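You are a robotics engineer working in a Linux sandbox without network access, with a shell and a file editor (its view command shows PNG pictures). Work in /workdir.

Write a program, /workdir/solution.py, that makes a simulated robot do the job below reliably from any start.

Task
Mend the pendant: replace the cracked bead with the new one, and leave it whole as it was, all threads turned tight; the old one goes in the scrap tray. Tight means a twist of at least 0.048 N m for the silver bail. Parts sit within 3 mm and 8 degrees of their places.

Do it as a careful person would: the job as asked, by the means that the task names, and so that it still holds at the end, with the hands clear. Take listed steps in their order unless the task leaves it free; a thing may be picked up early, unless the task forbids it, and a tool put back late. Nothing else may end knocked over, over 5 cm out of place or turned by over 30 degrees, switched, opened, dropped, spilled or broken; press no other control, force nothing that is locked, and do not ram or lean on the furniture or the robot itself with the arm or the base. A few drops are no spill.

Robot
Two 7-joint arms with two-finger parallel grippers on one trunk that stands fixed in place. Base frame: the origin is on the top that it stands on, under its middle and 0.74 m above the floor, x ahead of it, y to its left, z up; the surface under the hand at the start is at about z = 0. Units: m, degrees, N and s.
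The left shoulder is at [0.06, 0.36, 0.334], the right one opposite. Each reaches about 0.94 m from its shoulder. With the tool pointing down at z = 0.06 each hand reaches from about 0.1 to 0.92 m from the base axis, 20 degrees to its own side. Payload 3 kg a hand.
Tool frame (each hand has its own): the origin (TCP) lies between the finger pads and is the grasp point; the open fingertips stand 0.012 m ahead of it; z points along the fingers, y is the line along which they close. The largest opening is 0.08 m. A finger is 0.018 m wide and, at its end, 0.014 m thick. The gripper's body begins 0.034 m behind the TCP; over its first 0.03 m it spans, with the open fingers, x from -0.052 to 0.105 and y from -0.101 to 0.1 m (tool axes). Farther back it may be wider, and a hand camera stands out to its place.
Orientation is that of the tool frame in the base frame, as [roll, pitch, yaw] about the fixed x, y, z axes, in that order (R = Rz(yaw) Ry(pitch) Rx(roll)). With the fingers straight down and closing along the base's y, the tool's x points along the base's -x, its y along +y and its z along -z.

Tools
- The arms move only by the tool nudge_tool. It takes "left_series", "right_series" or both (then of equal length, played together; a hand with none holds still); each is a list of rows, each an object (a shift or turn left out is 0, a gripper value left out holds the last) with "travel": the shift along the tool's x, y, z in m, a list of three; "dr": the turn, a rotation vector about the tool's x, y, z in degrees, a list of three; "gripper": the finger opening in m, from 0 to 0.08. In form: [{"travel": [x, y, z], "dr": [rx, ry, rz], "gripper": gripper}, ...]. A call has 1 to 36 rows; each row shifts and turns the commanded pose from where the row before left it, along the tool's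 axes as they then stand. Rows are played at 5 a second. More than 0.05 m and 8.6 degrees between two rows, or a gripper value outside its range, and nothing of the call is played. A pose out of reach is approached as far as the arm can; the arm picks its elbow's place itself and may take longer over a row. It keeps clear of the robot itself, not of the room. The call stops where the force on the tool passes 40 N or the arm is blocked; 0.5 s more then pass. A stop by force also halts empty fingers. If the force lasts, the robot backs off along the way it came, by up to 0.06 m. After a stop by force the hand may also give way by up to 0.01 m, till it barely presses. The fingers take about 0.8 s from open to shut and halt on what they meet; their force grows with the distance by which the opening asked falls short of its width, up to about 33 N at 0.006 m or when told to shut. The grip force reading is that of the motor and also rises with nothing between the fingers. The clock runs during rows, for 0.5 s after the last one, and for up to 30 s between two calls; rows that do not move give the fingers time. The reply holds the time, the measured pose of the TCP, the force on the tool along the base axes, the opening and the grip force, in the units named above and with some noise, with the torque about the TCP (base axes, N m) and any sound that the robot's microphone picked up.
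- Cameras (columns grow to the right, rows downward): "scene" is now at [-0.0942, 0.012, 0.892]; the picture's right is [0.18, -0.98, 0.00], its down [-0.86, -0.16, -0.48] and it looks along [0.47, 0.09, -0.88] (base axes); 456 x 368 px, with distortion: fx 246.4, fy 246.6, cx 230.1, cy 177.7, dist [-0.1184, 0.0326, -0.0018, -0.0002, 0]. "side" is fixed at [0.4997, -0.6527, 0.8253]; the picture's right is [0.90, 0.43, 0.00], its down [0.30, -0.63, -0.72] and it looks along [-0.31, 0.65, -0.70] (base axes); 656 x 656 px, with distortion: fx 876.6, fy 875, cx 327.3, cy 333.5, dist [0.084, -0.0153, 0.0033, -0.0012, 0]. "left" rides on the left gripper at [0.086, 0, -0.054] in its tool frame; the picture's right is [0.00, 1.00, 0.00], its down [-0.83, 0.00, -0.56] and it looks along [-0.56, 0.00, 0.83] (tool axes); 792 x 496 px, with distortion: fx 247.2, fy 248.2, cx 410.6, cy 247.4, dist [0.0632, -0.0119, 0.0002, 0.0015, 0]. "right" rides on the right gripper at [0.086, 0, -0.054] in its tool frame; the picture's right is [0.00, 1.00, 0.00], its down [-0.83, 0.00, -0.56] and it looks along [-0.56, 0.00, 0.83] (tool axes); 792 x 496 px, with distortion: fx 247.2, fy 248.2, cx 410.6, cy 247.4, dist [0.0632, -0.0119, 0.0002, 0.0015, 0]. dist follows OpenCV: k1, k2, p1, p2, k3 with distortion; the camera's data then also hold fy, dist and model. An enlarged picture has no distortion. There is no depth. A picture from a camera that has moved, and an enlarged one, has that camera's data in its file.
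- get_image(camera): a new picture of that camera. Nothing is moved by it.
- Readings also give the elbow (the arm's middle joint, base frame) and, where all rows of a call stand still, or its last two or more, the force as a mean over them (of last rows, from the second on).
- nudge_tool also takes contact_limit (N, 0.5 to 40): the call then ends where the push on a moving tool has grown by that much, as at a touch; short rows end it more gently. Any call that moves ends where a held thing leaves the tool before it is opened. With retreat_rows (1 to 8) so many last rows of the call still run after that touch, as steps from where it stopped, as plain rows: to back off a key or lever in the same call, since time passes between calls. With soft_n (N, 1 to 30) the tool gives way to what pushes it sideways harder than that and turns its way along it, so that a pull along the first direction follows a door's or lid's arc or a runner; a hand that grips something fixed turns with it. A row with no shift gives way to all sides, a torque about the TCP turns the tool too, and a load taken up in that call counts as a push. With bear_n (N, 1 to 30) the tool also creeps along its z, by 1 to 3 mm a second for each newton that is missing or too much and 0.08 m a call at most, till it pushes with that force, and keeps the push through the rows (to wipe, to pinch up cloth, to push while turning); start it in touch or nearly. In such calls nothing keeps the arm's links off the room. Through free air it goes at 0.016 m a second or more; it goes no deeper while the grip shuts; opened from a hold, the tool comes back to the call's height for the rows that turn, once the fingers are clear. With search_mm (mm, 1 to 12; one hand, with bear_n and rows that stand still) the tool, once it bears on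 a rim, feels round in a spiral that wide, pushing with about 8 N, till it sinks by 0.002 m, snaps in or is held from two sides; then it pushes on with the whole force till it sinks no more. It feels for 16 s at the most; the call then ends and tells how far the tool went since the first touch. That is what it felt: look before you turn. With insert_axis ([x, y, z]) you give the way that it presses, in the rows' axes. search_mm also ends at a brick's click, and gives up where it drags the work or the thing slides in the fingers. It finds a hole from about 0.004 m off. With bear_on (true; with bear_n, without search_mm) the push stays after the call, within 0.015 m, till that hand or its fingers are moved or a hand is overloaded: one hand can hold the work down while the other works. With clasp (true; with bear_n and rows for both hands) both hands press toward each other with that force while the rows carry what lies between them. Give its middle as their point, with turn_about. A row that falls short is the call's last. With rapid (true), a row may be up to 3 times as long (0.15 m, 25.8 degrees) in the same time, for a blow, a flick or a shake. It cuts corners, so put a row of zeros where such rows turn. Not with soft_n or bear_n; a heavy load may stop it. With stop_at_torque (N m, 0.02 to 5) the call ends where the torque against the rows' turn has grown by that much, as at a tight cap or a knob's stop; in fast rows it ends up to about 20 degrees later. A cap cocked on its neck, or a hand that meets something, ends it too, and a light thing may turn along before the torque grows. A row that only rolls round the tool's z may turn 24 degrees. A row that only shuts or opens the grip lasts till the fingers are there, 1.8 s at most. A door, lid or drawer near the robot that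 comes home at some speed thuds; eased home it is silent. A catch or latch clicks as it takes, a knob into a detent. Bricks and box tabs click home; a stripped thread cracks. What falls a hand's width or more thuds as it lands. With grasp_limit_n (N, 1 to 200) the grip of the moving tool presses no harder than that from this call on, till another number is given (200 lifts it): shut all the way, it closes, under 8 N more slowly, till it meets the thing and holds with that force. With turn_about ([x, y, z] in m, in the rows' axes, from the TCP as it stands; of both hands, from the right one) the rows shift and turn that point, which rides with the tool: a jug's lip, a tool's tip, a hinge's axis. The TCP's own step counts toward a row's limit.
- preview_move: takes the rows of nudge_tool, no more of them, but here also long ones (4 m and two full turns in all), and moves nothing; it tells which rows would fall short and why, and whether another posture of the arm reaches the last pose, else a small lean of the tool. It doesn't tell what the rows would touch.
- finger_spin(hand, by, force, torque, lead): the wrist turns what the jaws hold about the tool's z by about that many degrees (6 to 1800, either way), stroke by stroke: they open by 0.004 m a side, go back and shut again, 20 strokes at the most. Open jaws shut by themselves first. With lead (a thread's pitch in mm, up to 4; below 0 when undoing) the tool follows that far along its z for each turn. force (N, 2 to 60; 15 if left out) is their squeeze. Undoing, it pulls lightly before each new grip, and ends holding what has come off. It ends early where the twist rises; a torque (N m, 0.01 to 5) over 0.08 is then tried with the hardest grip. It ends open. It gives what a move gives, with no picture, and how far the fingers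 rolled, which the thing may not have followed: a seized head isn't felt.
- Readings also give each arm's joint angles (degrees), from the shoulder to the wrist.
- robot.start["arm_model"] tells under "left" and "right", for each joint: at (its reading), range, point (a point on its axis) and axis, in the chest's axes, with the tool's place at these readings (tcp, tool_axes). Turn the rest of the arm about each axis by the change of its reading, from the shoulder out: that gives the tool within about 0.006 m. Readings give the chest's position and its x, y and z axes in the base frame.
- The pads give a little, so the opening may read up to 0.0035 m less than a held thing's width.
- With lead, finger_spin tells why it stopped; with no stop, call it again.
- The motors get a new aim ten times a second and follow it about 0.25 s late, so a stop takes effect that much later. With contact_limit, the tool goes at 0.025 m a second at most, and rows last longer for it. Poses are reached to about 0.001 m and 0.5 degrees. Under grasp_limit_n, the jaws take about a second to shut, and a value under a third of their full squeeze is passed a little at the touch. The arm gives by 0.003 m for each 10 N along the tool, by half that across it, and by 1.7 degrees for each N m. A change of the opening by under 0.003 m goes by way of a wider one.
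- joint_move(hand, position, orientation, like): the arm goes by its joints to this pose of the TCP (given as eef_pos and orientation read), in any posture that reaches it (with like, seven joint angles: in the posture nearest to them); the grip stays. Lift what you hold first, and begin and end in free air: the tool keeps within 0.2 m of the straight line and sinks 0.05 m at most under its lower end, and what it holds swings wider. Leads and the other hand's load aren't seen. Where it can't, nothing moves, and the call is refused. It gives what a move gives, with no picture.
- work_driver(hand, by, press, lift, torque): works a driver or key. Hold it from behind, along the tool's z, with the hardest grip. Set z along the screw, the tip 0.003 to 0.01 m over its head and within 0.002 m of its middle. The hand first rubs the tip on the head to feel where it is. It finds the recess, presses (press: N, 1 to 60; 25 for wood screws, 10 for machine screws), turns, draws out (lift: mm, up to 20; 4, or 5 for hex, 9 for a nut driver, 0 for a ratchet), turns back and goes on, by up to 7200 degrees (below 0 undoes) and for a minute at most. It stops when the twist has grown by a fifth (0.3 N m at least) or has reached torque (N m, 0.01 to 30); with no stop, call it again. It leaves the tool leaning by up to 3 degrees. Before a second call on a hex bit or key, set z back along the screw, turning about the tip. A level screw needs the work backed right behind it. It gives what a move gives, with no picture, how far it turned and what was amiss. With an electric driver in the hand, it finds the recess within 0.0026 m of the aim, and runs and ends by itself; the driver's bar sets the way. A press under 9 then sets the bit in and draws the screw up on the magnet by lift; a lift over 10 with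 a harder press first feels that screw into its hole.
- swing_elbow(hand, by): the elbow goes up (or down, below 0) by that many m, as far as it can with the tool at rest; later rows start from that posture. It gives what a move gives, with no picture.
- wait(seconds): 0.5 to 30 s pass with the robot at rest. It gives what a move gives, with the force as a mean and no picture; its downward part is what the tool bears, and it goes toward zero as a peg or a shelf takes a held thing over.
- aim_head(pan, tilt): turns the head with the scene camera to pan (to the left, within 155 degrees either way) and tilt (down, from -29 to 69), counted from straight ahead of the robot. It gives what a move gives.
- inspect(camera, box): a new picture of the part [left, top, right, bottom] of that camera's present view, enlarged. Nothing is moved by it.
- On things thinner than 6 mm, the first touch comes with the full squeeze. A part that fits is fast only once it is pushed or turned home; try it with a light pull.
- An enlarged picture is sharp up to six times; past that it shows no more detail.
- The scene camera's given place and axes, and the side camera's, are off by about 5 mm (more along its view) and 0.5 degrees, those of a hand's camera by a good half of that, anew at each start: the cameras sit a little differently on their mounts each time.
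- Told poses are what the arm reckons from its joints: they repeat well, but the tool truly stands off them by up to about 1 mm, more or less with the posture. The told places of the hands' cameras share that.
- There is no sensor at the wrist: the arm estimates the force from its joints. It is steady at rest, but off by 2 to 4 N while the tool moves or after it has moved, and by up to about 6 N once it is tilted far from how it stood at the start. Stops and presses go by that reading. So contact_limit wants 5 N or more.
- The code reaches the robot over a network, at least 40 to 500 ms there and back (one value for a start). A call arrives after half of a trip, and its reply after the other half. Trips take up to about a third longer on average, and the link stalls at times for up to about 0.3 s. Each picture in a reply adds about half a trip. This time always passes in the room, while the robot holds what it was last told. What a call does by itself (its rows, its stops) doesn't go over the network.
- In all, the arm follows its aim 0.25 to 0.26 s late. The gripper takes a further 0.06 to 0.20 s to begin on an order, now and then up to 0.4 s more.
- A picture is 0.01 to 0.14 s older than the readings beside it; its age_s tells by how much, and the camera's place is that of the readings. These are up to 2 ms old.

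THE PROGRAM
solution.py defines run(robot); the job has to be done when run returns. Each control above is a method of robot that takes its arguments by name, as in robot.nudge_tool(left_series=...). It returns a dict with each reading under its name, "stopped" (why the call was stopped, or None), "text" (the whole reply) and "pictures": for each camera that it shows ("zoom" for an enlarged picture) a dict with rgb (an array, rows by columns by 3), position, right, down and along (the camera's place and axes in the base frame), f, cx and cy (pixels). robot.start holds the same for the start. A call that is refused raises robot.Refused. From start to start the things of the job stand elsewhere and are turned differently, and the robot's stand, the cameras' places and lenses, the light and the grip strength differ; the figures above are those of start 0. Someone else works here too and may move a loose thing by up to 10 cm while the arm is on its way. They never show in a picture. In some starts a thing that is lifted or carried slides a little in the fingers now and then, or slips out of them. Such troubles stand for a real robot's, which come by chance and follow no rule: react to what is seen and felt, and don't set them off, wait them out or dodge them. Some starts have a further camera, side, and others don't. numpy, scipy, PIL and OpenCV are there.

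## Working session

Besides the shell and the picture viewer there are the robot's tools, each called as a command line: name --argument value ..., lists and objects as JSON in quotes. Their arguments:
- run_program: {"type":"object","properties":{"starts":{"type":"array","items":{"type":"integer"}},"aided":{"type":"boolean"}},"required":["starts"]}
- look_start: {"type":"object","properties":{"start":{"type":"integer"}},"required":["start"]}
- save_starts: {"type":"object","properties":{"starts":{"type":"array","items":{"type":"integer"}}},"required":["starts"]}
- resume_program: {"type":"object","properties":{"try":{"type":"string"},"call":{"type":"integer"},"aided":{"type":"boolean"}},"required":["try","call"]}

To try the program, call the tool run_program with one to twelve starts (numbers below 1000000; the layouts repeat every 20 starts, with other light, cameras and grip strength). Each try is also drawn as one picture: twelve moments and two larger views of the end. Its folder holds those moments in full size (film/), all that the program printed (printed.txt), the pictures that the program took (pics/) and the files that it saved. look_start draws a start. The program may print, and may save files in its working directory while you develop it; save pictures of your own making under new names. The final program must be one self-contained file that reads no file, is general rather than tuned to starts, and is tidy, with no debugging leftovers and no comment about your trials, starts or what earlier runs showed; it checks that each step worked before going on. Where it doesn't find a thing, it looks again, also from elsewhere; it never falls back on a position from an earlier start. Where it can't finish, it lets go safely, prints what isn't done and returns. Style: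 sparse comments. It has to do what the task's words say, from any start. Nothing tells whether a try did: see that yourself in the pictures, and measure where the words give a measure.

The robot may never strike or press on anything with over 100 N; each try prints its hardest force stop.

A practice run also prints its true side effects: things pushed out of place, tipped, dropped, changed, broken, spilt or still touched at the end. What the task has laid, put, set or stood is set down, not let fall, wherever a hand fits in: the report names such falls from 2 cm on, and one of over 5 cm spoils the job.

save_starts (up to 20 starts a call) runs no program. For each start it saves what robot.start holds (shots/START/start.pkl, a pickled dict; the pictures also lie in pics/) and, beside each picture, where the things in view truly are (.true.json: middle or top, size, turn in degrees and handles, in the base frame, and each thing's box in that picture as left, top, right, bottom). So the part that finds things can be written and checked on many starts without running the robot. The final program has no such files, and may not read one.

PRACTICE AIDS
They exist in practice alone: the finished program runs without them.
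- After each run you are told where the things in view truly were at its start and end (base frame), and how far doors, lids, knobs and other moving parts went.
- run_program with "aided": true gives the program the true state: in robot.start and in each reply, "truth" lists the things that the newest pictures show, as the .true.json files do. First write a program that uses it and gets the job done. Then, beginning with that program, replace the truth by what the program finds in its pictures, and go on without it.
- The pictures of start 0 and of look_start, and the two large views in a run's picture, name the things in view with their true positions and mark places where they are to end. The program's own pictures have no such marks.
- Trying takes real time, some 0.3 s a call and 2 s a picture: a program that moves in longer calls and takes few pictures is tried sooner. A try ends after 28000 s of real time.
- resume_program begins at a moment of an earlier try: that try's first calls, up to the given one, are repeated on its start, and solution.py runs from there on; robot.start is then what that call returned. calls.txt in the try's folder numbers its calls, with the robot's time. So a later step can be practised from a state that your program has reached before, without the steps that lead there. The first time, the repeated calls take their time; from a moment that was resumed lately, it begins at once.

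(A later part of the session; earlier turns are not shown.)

run_program --starts '[100,101,102,103,104,105,106,107,108,109,110,113]'

```text
start 100: the program ran to its end; ended at 542 s after 233 calls; force stops 0; side effects: none; picture: runs/031_start100/film.png
truly, at the start (base frame, m): white bead middle [0.21, -0.02, 0.065], turned -90.0 degrees; purple bead middle [0.21, -0.02, 0.076], turned -90.0 degrees; new bead middle [0.169, -0.175, 0.016], turned 171.0 degrees; amber bead middle [0.21, -0.02, 0.105], turned -90.0 degrees; black bead middle [0.21, -0.02, 0.117], turned -90.0 degrees; pink bead middle [0.21, -0.02, 0.128], turned -90.0 degrees; silver bail middle [0.21, -0.02, 0.145], turned -90.0 degrees; cracked bead middle [0.21, -0.02, 0.091], turned -90.0 degrees; scrap tray top [0.225, 0.12, 0.012], turned 90.0 degrees; pendant leaflet middle [0.507, -0.018, 0.133], turned -88.0 degrees
truly, at the end (base frame, m): white bead middle [0.21, -0.02, 0.065], turned -91.0 degrees; purple bead middle [0.21, -0.02, 0.076], turned -91.0 degrees; new bead middle [0.21, -0.02, 0.091], turned -87.0 degrees; amber bead middle [0.21, -0.02, 0.105], turned -88.0 degrees; black bead middle [0.21, -0.02, 0.117], turned -89.0 degrees; pink bead middle [0.21, -0.02, 0.128], turned -89.0 degrees; silver bail middle [0.21, -0.02, 0.145], turned -92.0 degrees; cracked bead middle [0.229, 0.115, 0.02], turned -120.0 degrees; scrap tray top [0.225, 0.12, 0.012], turned 90.0 degrees; pendant leaflet middle [0.507, -0.018, 0.133], turned -88.0 degrees; scrap tray middle [0.225, 0.12, 0.017], turned -90.0 degrees; pendant vice middle [0.21, -0.02, 0.074], turned -91.0 degrees; blue work board middle [0.19, -0.02, 0.004], turned -90.0 degrees; purple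 cloth middle [0.377, -0.474, 0.0], its own corners [[0.249, -0.343, 0.001], [0.244, -0.592, 0.001], [0.497, -0.599, 0.001], [0.501, -0.35, 0.002]], 100% lying open
The pendant is mended.
sim 541.5

start 101: the program ran to its end; ended at 601 s after 255 calls; force stops 0; side effects: none; picture: runs/031_start101/film.png
truly, at the start (base frame, m): white bead middle [0.21, 0.08, 0.065], turned -90.0 degrees; purple bead middle [0.21, 0.08, 0.076], turned -90.0 degrees; new bead middle [0.313, 0.039, 0.008], turned -154.0 degrees; amber bead middle [0.21, 0.08, 0.105], turned -90.0 degrees; black bead middle [0.21, 0.08, 0.117], turned -90.0 degrees; pink bead middle [0.21, 0.08, 0.128], turned -90.0 degrees; silver bail middle [0.21, 0.08, 0.145], turned -90.0 degrees; cracked bead middle [0.21, 0.08, 0.091], turned -90.0 degrees; scrap tray top [0.225, 0.22, 0.012], turned 90.0 degrees; pendant leaflet middle [0.492, 0.013, 0.133], turned -95.0 degrees
truly, at the end (base frame, m): white bead middle [0.21, 0.08, 0.065], turned -91.0 degrees; purple bead middle [0.21, 0.08, 0.076], turned -91.0 degrees; new bead middle [0.21, 0.08, 0.091], turned -153.0 degrees; amber bead middle [0.211, 0.08, 0.105], turned -94.0 degrees; black bead middle [0.21, 0.08, 0.117], turned -93.0 degrees; pink bead middle [0.21, 0.08, 0.128], turned -98.0 degrees; silver bail middle [0.21, 0.08, 0.145], turned 89.0 degrees; cracked bead middle [0.23, 0.222, 0.02], turned -107.0 degrees; scrap tray top [0.225, 0.222, 0.012], turned 90.0 degrees; pendant leaflet middle [0.492, 0.013, 0.133], turned -95.0 degrees; pendant vice middle [0.21, 0.08, 0.074], turned -91.0 degrees; blue work board middle [0.19, 0.08, 0.004], turned -90.0 degrees
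The pendant is mended.
sim 601.1

start 102: the program ran to its end; ended at 529 s after 224 calls; force stops 0; side effects: none; picture: runs/031_start102/film.png
truly, at the start (base frame, m): white bead middle [0.21, -0.07, 0.065], turned -90.0 degrees; purple bead middle [0.21, -0.07, 0.076], turned -90.0 degrees; new bead middle [0.243, -0.232, 0.016], turned 60.0 degrees; amber bead middle [0.21, -0.07, 0.105], turned -90.0 degrees; black bead middle [0.21, -0.07, 0.117], turned -90.0 degrees; pink bead middle [0.21, -0.07, 0.128], turned -90.0 degrees; silver bail middle [0.21, -0.07, 0.145], turned -90.0 degrees; cracked bead middle [0.21, -0.07, 0.091], turned -90.0 degrees; scrap tray top [0.225, 0.07, 0.012], turned 90.0 degrees; pendant leaflet middle [0.495, 0.064, 0.133], turned -91.0 degrees; purple cloth middle [0.377, -0.523, 0.0], its own corners [[0.249, -0.393, 0.001], [0.245, -0.642, 0.001], [0.497, -0.649, 0.001], [0.501, -0.4, 0.002]], 100% lying open
truly, at the end (base frame, m): white bead middle [0.21, -0.07, 0.065], turned -91.0 degrees; purple bead middle [0.21, -0.07, 0.076], turned -91.0 degrees; new bead middle [0.209, -0.07, 0.091], turned 55.0 degrees; amber bead middle [0.209, -0.07, 0.105], turned -90.0 degrees; black bead middle [0.209, -0.07, 0.117], turned -98.0 degrees; pink bead middle [0.209, -0.07, 0.128], turned -89.0 degrees; silver bail middle [0.21, -0.07, 0.145], turned -93.0 degrees; cracked bead middle [0.229, 0.065, 0.02], turned -119.0 degrees; scrap tray top [0.225, 0.07, 0.012], turned 90.0 degrees; pendant leaflet middle [0.495, 0.064, 0.133], turned -91.0 degrees; scrap tray middle [0.225, 0.07, 0.017], turned -90.0 degrees; pendant vice middle [0.21, -0.07, 0.074], turned -91.0 degrees; blue work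 board middle [0.19, -0.07, 0.004], turned -90.0 degrees
The pendant is mended.
sim 528.7

start 103: the program ran to its end; ended at 597 s after 239 calls; force stops 0; side effects: none; picture: runs/031_start103/film.png
truly, at the start (base frame, m): white bead middle [0.21, -0.02, 0.065], turned -90.0 degrees; purple bead middle [0.21, -0.02, 0.076], turned -90.0 degrees; new bead middle [0.124, -0.068, 0.016], turned 159.0 degrees; amber bead middle [0.21, -0.02, 0.105], turned -90.0 degrees; black bead middle [0.21, -0.02, 0.117], turned -90.0 degrees; pink bead middle [0.21, -0.02, 0.128], turned -90.0 degrees; silver bail middle [0.21, -0.02, 0.145], turned -90.0 degrees; cracked bead middle [0.21, -0.02, 0.091], turned -90.0 degrees; scrap tray top [0.225, 0.12, 0.012], turned 90.0 degrees; pendant leaflet middle [0.506, -0.036, 0.133], turned -71.0 degrees
truly, at the end (base frame, m): white bead middle [0.21, -0.02, 0.065], turned -92.0 degrees; purple bead middle [0.21, -0.02, 0.076], turned -91.0 degrees; new bead middle [0.21, -0.019, 0.091], turned -39.0 degrees; amber bead middle [0.21, -0.019, 0.105], turned -90.0 degrees; black bead middle [0.21, -0.019, 0.117], turned -90.0 degrees; pink bead middle [0.21, -0.019, 0.128], turned -89.0 degrees; silver bail middle [0.21, -0.02, 0.145], turned -88.0 degrees; cracked bead middle [0.23, 0.115, 0.02], turned -120.0 degrees; scrap tray top [0.225, 0.12, 0.012], turned 90.0 degrees; pendant leaflet middle [0.506, -0.036, 0.133], turned -71.0 degrees; scrap tray middle [0.225, 0.12, 0.017], turned -90.0 degrees; pendant vice middle [0.21, -0.02, 0.074], turned -91.0 degrees; blue work board middle [0.19, -0.02, 0.004], turned -90.0 degrees; purple cloth middle [0.377, -0.473, 0.0], its own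 corners [[0.249, -0.343, 0.001], [0.245, -0.592, 0.001], [0.497, -0.599, 0.001], [0.501, -0.35, 0.002]], 100% lying open
The pendant is mended.
sim 596.5

start 104: the program ran to its end; ended at 595 s after 231 calls; force stops 0; side effects: none; picture: runs/031_start104/film.png
truly, at the start (base frame, m): white bead middle [0.21, -0.02, 0.065], turned -90.0 degrees; purple bead middle [0.21, -0.02, 0.076], turned -90.0 degrees; new bead middle [0.113, -0.012, 0.016], turned 138.0 degrees; amber bead middle [0.21, -0.02, 0.105], turned -90.0 degrees; black bead middle [0.21, -0.02, 0.117], turned -90.0 degrees; pink bead middle [0.21, -0.02, 0.128], turned -90.0 degrees; silver bail middle [0.21, -0.02, 0.145], turned -90.0 degrees; cracked bead middle [0.21, -0.02, 0.091], turned -90.0 degrees; scrap tray top [0.298, -0.145, 0.011], turned 102.0 degrees; pendant leaflet middle [0.512, -0.021, 0.133], turned -80.0 degrees; purple cloth middle [0.377, -0.473, 0.0], its own corners [[0.249, -0.343, 0.001], [0.245, -0.592, 0.001], [0.497, -0.599, 0.001], [0.501, -0.35, 0.002]], 100% lying open; scrap tray middle [0.298, -0.145, 0.016], turned -78.0 degrees
truly, at the end (base frame, m): white bead middle [0.21, -0.02, 0.065], turned -90.0 degrees; purple bead middle [0.21, -0.02, 0.076], turned -90.0 degrees; new bead middle [0.21, -0.019, 0.091], turned -50.0 degrees; amber bead middle [0.21, -0.019, 0.105], turned -89.0 degrees; black bead middle [0.21, -0.02, 0.117], turned -89.0 degrees; pink bead middle [0.21, -0.019, 0.128], turned -89.0 degrees; silver bail middle [0.21, -0.02, 0.145], turned -93.0 degrees; cracked bead middle [0.312, -0.15, 0.017], turned -99.0 degrees; scrap tray top [0.299, -0.145, 0.011], turned 101.0 degrees; pendant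 leaflet middle [0.512, -0.021, 0.133], turned -80.0 degrees; pendant vice middle [0.21, -0.02, 0.074], turned -90.0 degrees; scrap tray middle [0.3, -0.145, 0.016], turned -79.0 degrees; blue work board middle [0.19, -0.02, 0.004], turned -90.0 degrees; purple cloth middle [0.377, -0.473, 0.0], its own corners [[0.249, -0.343, 0.001], [0.245, -0.592, 0.001], [0.497, -0.599, 0.001], [0.501, -0.35, 0.002]], 100% lying open
The pendant is mended.
sim 594.5

start 105: the program ran to its end; ended at 602 s after 241 calls; force stops 0; side effects: none; picture: runs/031_start105/film.png
truly, at the start (base frame, m): white bead middle [0.21, -0.02, 0.065], turned -90.0 degrees; purple bead middle [0.21, -0.02, 0.076], turned -90.0 degrees; new bead middle [0.164, -0.212, 0.016], turned -7.0 degrees; amber bead middle [0.21, -0.02, 0.105], turned -90.0 degrees; black bead middle [0.21, -0.02, 0.117], turned -90.0 degrees; pink bead middle [0.21, -0.02, 0.128], turned -90.0 degrees; silver bail middle [0.21, -0.02, 0.145], turned -90.0 degrees; cracked bead middle [0.21, -0.02, 0.091], turned -90.0 degrees; scrap tray top [0.225, 0.12, 0.012], turned 90.0 degrees; pendant leaflet middle [0.496, -0.109, 0.133], turned -82.0 degrees; purple cloth middle [0.377, -0.473, 0.0], its own corners [[0.249, -0.343, 0.001], [0.245, -0.592, 0.001], [0.497, -0.599, 0.001], [0.501, -0.35, 0.002]], 100% lying open
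truly, at the end (base frame, m): white bead middle [0.21, -0.021, 0.065], turned -91.0 degrees; purple bead middle [0.21, -0.021, 0.076], turned -91.0 degrees; new bead middle [0.211, -0.021, 0.091], turned 72.0 degrees; amber bead middle [0.21, -0.021, 0.105], turned -88.0 degrees; black bead middle [0.21, -0.02, 0.117], turned -161.0 degrees; pink bead middle [0.21, -0.02, 0.128], turned -97.0 degrees; silver bail middle [0.21, -0.021, 0.145], turned -94.0 degrees; cracked bead middle [0.227, 0.113, 0.02], turned -122.0 degrees; scrap tray top [0.225, 0.12, 0.012], turned 90.0 degrees; pendant leaflet middle [0.496, -0.109, 0.133], turned -82.0 degrees; scrap tray middle [0.225, 0.12, 0.017], turned -90.0 degrees; pendant vice middle [0.21, -0.021, 0.074], turned -91.0 degrees; blue work board middle [0.19, -0.02, 0.004], turned -90.0 degrees; purple cloth middle [0.377, -0.473, 0.0], its own corners [[0.249, -0.343, 0.001], [0.245, -0.592, 0.001], [0.497, -0.599, 0.001], [0.501, -0.35, 0.002]], 100% lying open
The pendant is mended.
sim 602.3

start 106: the program ran to its end; ended at 576 s after 245 calls; force stops 0; side effects: none; picture: runs/031_start106/film.png
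truly, at the start (base frame, m): purple bead middle [0.21, 0.08, 0.076], turned -90.0 degrees; new bead middle [0.176, -0.133, 0.008], turned -124.0 degrees; amber bead middle [0.21, 0.08, 0.105], turned -90.0 degrees; black bead middle [0.21, 0.08, 0.117], turned -90.0 degrees; pink bead middle [0.21, 0.08, 0.128], turned -90.0 degrees; silver bail middle [0.21, 0.08, 0.145], turned -90.0 degrees; cracked bead middle [0.21, 0.08, 0.091], turned -90.0 degrees; scrap tray top [0.225, 0.22, 0.012], turned 90.0 degrees; pendant leaflet middle [0.512, 0.006, 0.133], turned -83.0 degrees
truly, at the end (base frame, m): purple bead middle [0.21, 0.08, 0.076], turned -90.0 degrees; new bead middle [0.209, 0.079, 0.091], turned 49.0 degrees; amber bead middle [0.21, 0.079, 0.105], turned -92.0 degrees; black bead middle [0.209, 0.079, 0.117], turned -92.0 degrees; pink bead middle [0.209, 0.079, 0.128], turned -92.0 degrees; silver bail middle [0.21, 0.08, 0.145], turned -90.0 degrees; cracked bead middle [0.229, 0.22, 0.02], turned -108.0 degrees; scrap tray top [0.225, 0.22, 0.012], turned 90.0 degrees; pendant leaflet middle [0.512, 0.006, 0.133], turned -83.0 degrees; pendant vice middle [0.21, 0.08, 0.074], turned -90.0 degrees; blue work board middle [0.19, 0.08, 0.004], turned -90.0 degrees
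The pendant is mended.
sim 575.7

start 107: the program ran to its end; ended at 536 s after 222 calls; force stops 0; side effects: none; picture: runs/031_start107/film.png
truly, at the start (base frame, m): purple bead middle [0.21, -0.02, 0.076], turned -90.0 degrees; new bead middle [0.127, -0.083, 0.016], turned 21.0 degrees; amber bead middle [0.21, -0.02, 0.105], turned -90.0 degrees; black bead middle [0.21, -0.02, 0.117], turned -90.0 degrees; pink bead middle [0.21, -0.02, 0.128], turned -90.0 degrees; silver bail middle [0.21, -0.02, 0.145], turned -90.0 degrees; cracked bead middle [0.21, -0.02, 0.091], turned -90.0 degrees; scrap tray top [0.294, -0.126, 0.011], turned 97.0 degrees; pendant leaflet middle [0.509, 0.084, 0.133], turned -107.0 degrees; purple cloth middle [0.377, -0.473, 0.0], its own corners [[0.249, -0.343, 0.001], [0.245, -0.592, 0.001], [0.497, -0.599, 0.001], [0.501, -0.35, 0.002]], 100% lying open
truly, at the end (base frame, m): purple bead middle [0.21, -0.02, 0.076], turned -90.0 degrees; new bead middle [0.21, -0.02, 0.091], turned 5.0 degrees; amber bead middle [0.21, -0.02, 0.105], turned -88.0 degrees; black bead middle [0.21, -0.02, 0.117], turned -89.0 degrees; pink bead middle [0.21, -0.02, 0.128], turned -98.0 degrees; silver bail middle [0.21, -0.02, 0.145], turned -92.0 degrees; cracked bead middle [0.305, -0.131, 0.018], turned -112.0 degrees; scrap tray top [0.295, -0.126, 0.011], turned 97.0 degrees; pendant leaflet middle [0.509, 0.084, 0.133], turned -107.0 degrees; pendant vice middle [0.21, -0.02, 0.074], turned -90.0 degrees; scrap tray middle [0.296, -0.126, 0.016], turned -83.0 degrees; blue work board middle [0.19, -0.02, 0.004], turned -90.0 degrees; purple cloth middle [0.377, -0.473, 0.0], its own corners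 [[0.249, -0.343, 0.001], [0.245, -0.592, 0.001], [0.497, -0.599, 0.001], [0.501, -0.35, 0.002]], 100% lying open
The pendant is mended.
sim 536.3

start 108: the program ran to its end; ended at 593 s after 228 calls; force stops 0; side effects: none; picture: runs/031_start108/film.png
truly, at the start (base frame, m): white bead middle [0.21, 0.08, 0.065], turned -90.0 degrees; purple bead middle [0.21, 0.08, 0.076], turned -90.0 degrees; new bead middle [0.282, -0.036, 0.016], turned 92.0 degrees; amber bead middle [0.21, 0.08, 0.105], turned -90.0 degrees; black bead middle [0.21, 0.08, 0.117], turned -90.0 degrees; pink bead middle [0.21, 0.08, 0.128], turned -90.0 degrees; silver bail middle [0.21, 0.08, 0.145], turned -90.0 degrees; cracked bead middle [0.21, 0.08, 0.091], turned -90.0 degrees; scrap tray top [0.225, 0.22, 0.012], turned 90.0 degrees; pendant leaflet middle [0.479, 0.083, 0.133], turned -107.0 degrees
truly, at the end (base frame, m): white bead middle [0.21, 0.081, 0.065], turned -90.0 degrees; purple bead middle [0.21, 0.081, 0.076], turned -90.0 degrees; new bead middle [0.21, 0.08, 0.091], turned 86.0 degrees; amber bead middle [0.21, 0.081, 0.105], turned -92.0 degrees; black bead middle [0.211, 0.08, 0.117], turned -55.0 degrees; pink bead middle [0.21, 0.08, 0.128], turned -91.0 degrees; silver bail middle [0.21, 0.081, 0.145], turned 90.0 degrees; cracked bead middle [0.229, 0.219, 0.02], turned -107.0 degrees; scrap tray top [0.225, 0.22, 0.012], turned 90.0 degrees; pendant leaflet middle [0.479, 0.083, 0.133], turned -107.0 degrees; pendant vice middle [0.21, 0.081, 0.074], turned -90.0 degrees; blue work board middle [0.19, 0.08, 0.004], turned -90.0 degrees
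The pendant is mended.
sim 593.3

start 109: the program ran to its end; ended at 1124 s after 359 calls; force stops 0; side effects: none; picture: runs/031_start109/film.png
truly, at the start (base frame, m): purple bead middle [0.21, -0.02, 0.076], turned -90.0 degrees; new bead middle [0.319, -0.192, 0.008], turned -164.0 degrees; amber bead middle [0.21, -0.02, 0.105], turned -90.0 degrees; black bead middle [0.21, -0.02, 0.117], turned -90.0 degrees; silver bail middle [0.21, -0.02, 0.145], turned -90.0 degrees; cracked bead middle [0.21, -0.02, 0.091], turned -90.0 degrees; scrap tray top [0.225, 0.12, 0.012], turned 90.0 degrees; purple cloth middle [0.377, -0.473, 0.0], its own corners [[0.249, -0.343, 0.001], [0.245, -0.592, 0.001], [0.497, -0.599, 0.001], [0.501, -0.35, 0.002]], 100% lying open; pendant leaflet middle [0.513, -0.017, 0.133], turned -86.0 degrees
truly, at the end (base frame, m): purple bead middle [0.211, -0.022, 0.076], turned -82.0 degrees; new bead middle [0.211, -0.022, 0.091], turned -155.0 degrees; amber bead middle [0.211, -0.021, 0.105], turned -78.0 degrees; black bead middle [0.211, -0.021, 0.117], turned -69.0 degrees; pink bead middle [0.211, -0.021, 0.128], turned -70.0 degrees; silver bail middle [0.211, -0.022, 0.145], turned -90.0 degrees; cracked bead middle [0.231, 0.123, 0.02], turned -65.0 degrees; scrap tray top [0.225, 0.12, 0.012], turned 90.0 degrees; pendant leaflet middle [0.513, -0.017, 0.133], turned -86.0 degrees; pendant vice middle [0.211, -0.022, 0.074], turned -81.0 degrees; blue work board middle [0.19, -0.02, 0.004], turned -90.0 degrees; scrap tray middle [0.225, 0.12, 0.017], turned -90.0 degrees
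The pendant is mended.
sim 1123.6

start 110: the program ran to its end; ended at 625 s after 270 calls; force stops 0; side effects: none; picture: runs/031_start110/film.png
truly, at the start (base frame, m): white bead middle [0.21, 0.08, 0.065], turned -90.0 degrees; purple bead middle [0.21, 0.08, 0.076], turned -90.0 degrees; new bead middle [0.149, -0.115, 0.016], turned 45.0 degrees; amber bead middle [0.21, 0.08, 0.105], turned -90.0 degrees; black bead middle [0.21, 0.08, 0.117], turned -90.0 degrees; pink bead middle [0.21, 0.08, 0.128], turned -90.0 degrees; silver bail middle [0.21, 0.08, 0.145], turned -90.0 degrees; cracked bead middle [0.21, 0.08, 0.091], turned -90.0 degrees; scrap tray top [0.225, 0.22, 0.012], turned 90.0 degrees; pendant leaflet middle [0.495, 0.21, 0.133], turned -100.0 degrees; pendant vice middle [0.21, 0.08, 0.074], turned -90.0 degrees; blue work board middle [0.19, 0.08, 0.004], turned -90.0 degrees
truly, at the end (base frame, m): white bead middle [0.21, 0.08, 0.065], turned -90.0 degrees; purple bead middle [0.21, 0.08, 0.076], turned -90.0 degrees; new bead middle [0.21, 0.079, 0.091], turned -167.0 degrees; amber bead middle [0.21, 0.08, 0.105], turned -93.0 degrees; black bead middle [0.21, 0.08, 0.117], turned -93.0 degrees; pink bead middle [0.21, 0.08, 0.128], turned -93.0 degrees; silver bail middle [0.21, 0.08, 0.145], turned 91.0 degrees; cracked bead middle [0.231, 0.217, 0.02], turned -109.0 degrees; scrap tray top [0.225, 0.22, 0.012], turned 90.0 degrees; pendant leaflet middle [0.495, 0.21, 0.133], turned -100.0 degrees; pendant vice middle [0.21, 0.08, 0.074], turned -90.0 degrees; blue work board middle [0.19, 0.08, 0.004], turned -90.0 degrees
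The pendant is mended.
sim 625.2

start 113: the program ran to its end; ended at 565 s after 238 calls; force stops 0; side effects: none; picture: runs/031_start113/film.png
truly, at the start (base frame, m): white bead middle [0.21, -0.07, 0.065], turned -90.0 degrees; purple bead middle [0.21, -0.07, 0.076], turned -90.0 degrees; new bead middle [0.288, -0.056, 0.016], turned 30.0 degrees; amber bead middle [0.21, -0.07, 0.105], turned -90.0 degrees; black bead middle [0.21, -0.07, 0.117], turned -90.0 degrees; pink bead middle [0.21, -0.07, 0.128], turned -90.0 degrees; silver bail middle [0.21, -0.07, 0.145], turned -90.0 degrees; cracked bead middle [0.21, -0.07, 0.091], turned -90.0 degrees; scrap tray top [0.221, -0.249, 0.012], turned 7.0 degrees; pendant leaflet middle [0.519, -0.076, 0.133], turned -102.0 degrees; purple cloth middle [0.377, -0.523, 0.0], its own corners [[0.249, -0.393, 0.001], [0.245, -0.642, 0.001], [0.497, -0.649, 0.001], [0.501, -0.4, 0.002]], 100% lying open
truly, at the end (base frame, m): white bead middle [0.209, -0.07, 0.065], turned -91.0 degrees; purple bead middle [0.209, -0.07, 0.076], turned -91.0 degrees; new bead middle [0.209, -0.07, 0.091], turned 0.0 degrees; amber bead middle [0.21, -0.07, 0.105], turned -56.0 degrees; black bead middle [0.209, -0.07, 0.117], turned -90.0 degrees; pink bead middle [0.209, -0.07, 0.128], turned -89.0 degrees; silver bail middle [0.209, -0.07, 0.145], turned -93.0 degrees; cracked bead middle [0.225, -0.248, 0.02], turned -67.0 degrees; scrap tray top [0.221, -0.249, 0.012], turned 7.0 degrees; pendant leaflet middle [0.519, -0.076, 0.133], turned -102.0 degrees; pendant vice middle [0.209, -0.07, 0.074], turned -91.0 degrees; blue work board middle [0.19, -0.07, 0.004], turned -90.0 degrees
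new bead: the left hand stopped in row 7 (left hand): the held thing left the tool; the commanded pose is now the measured one
The pendant is mended.
sim 565.0
```

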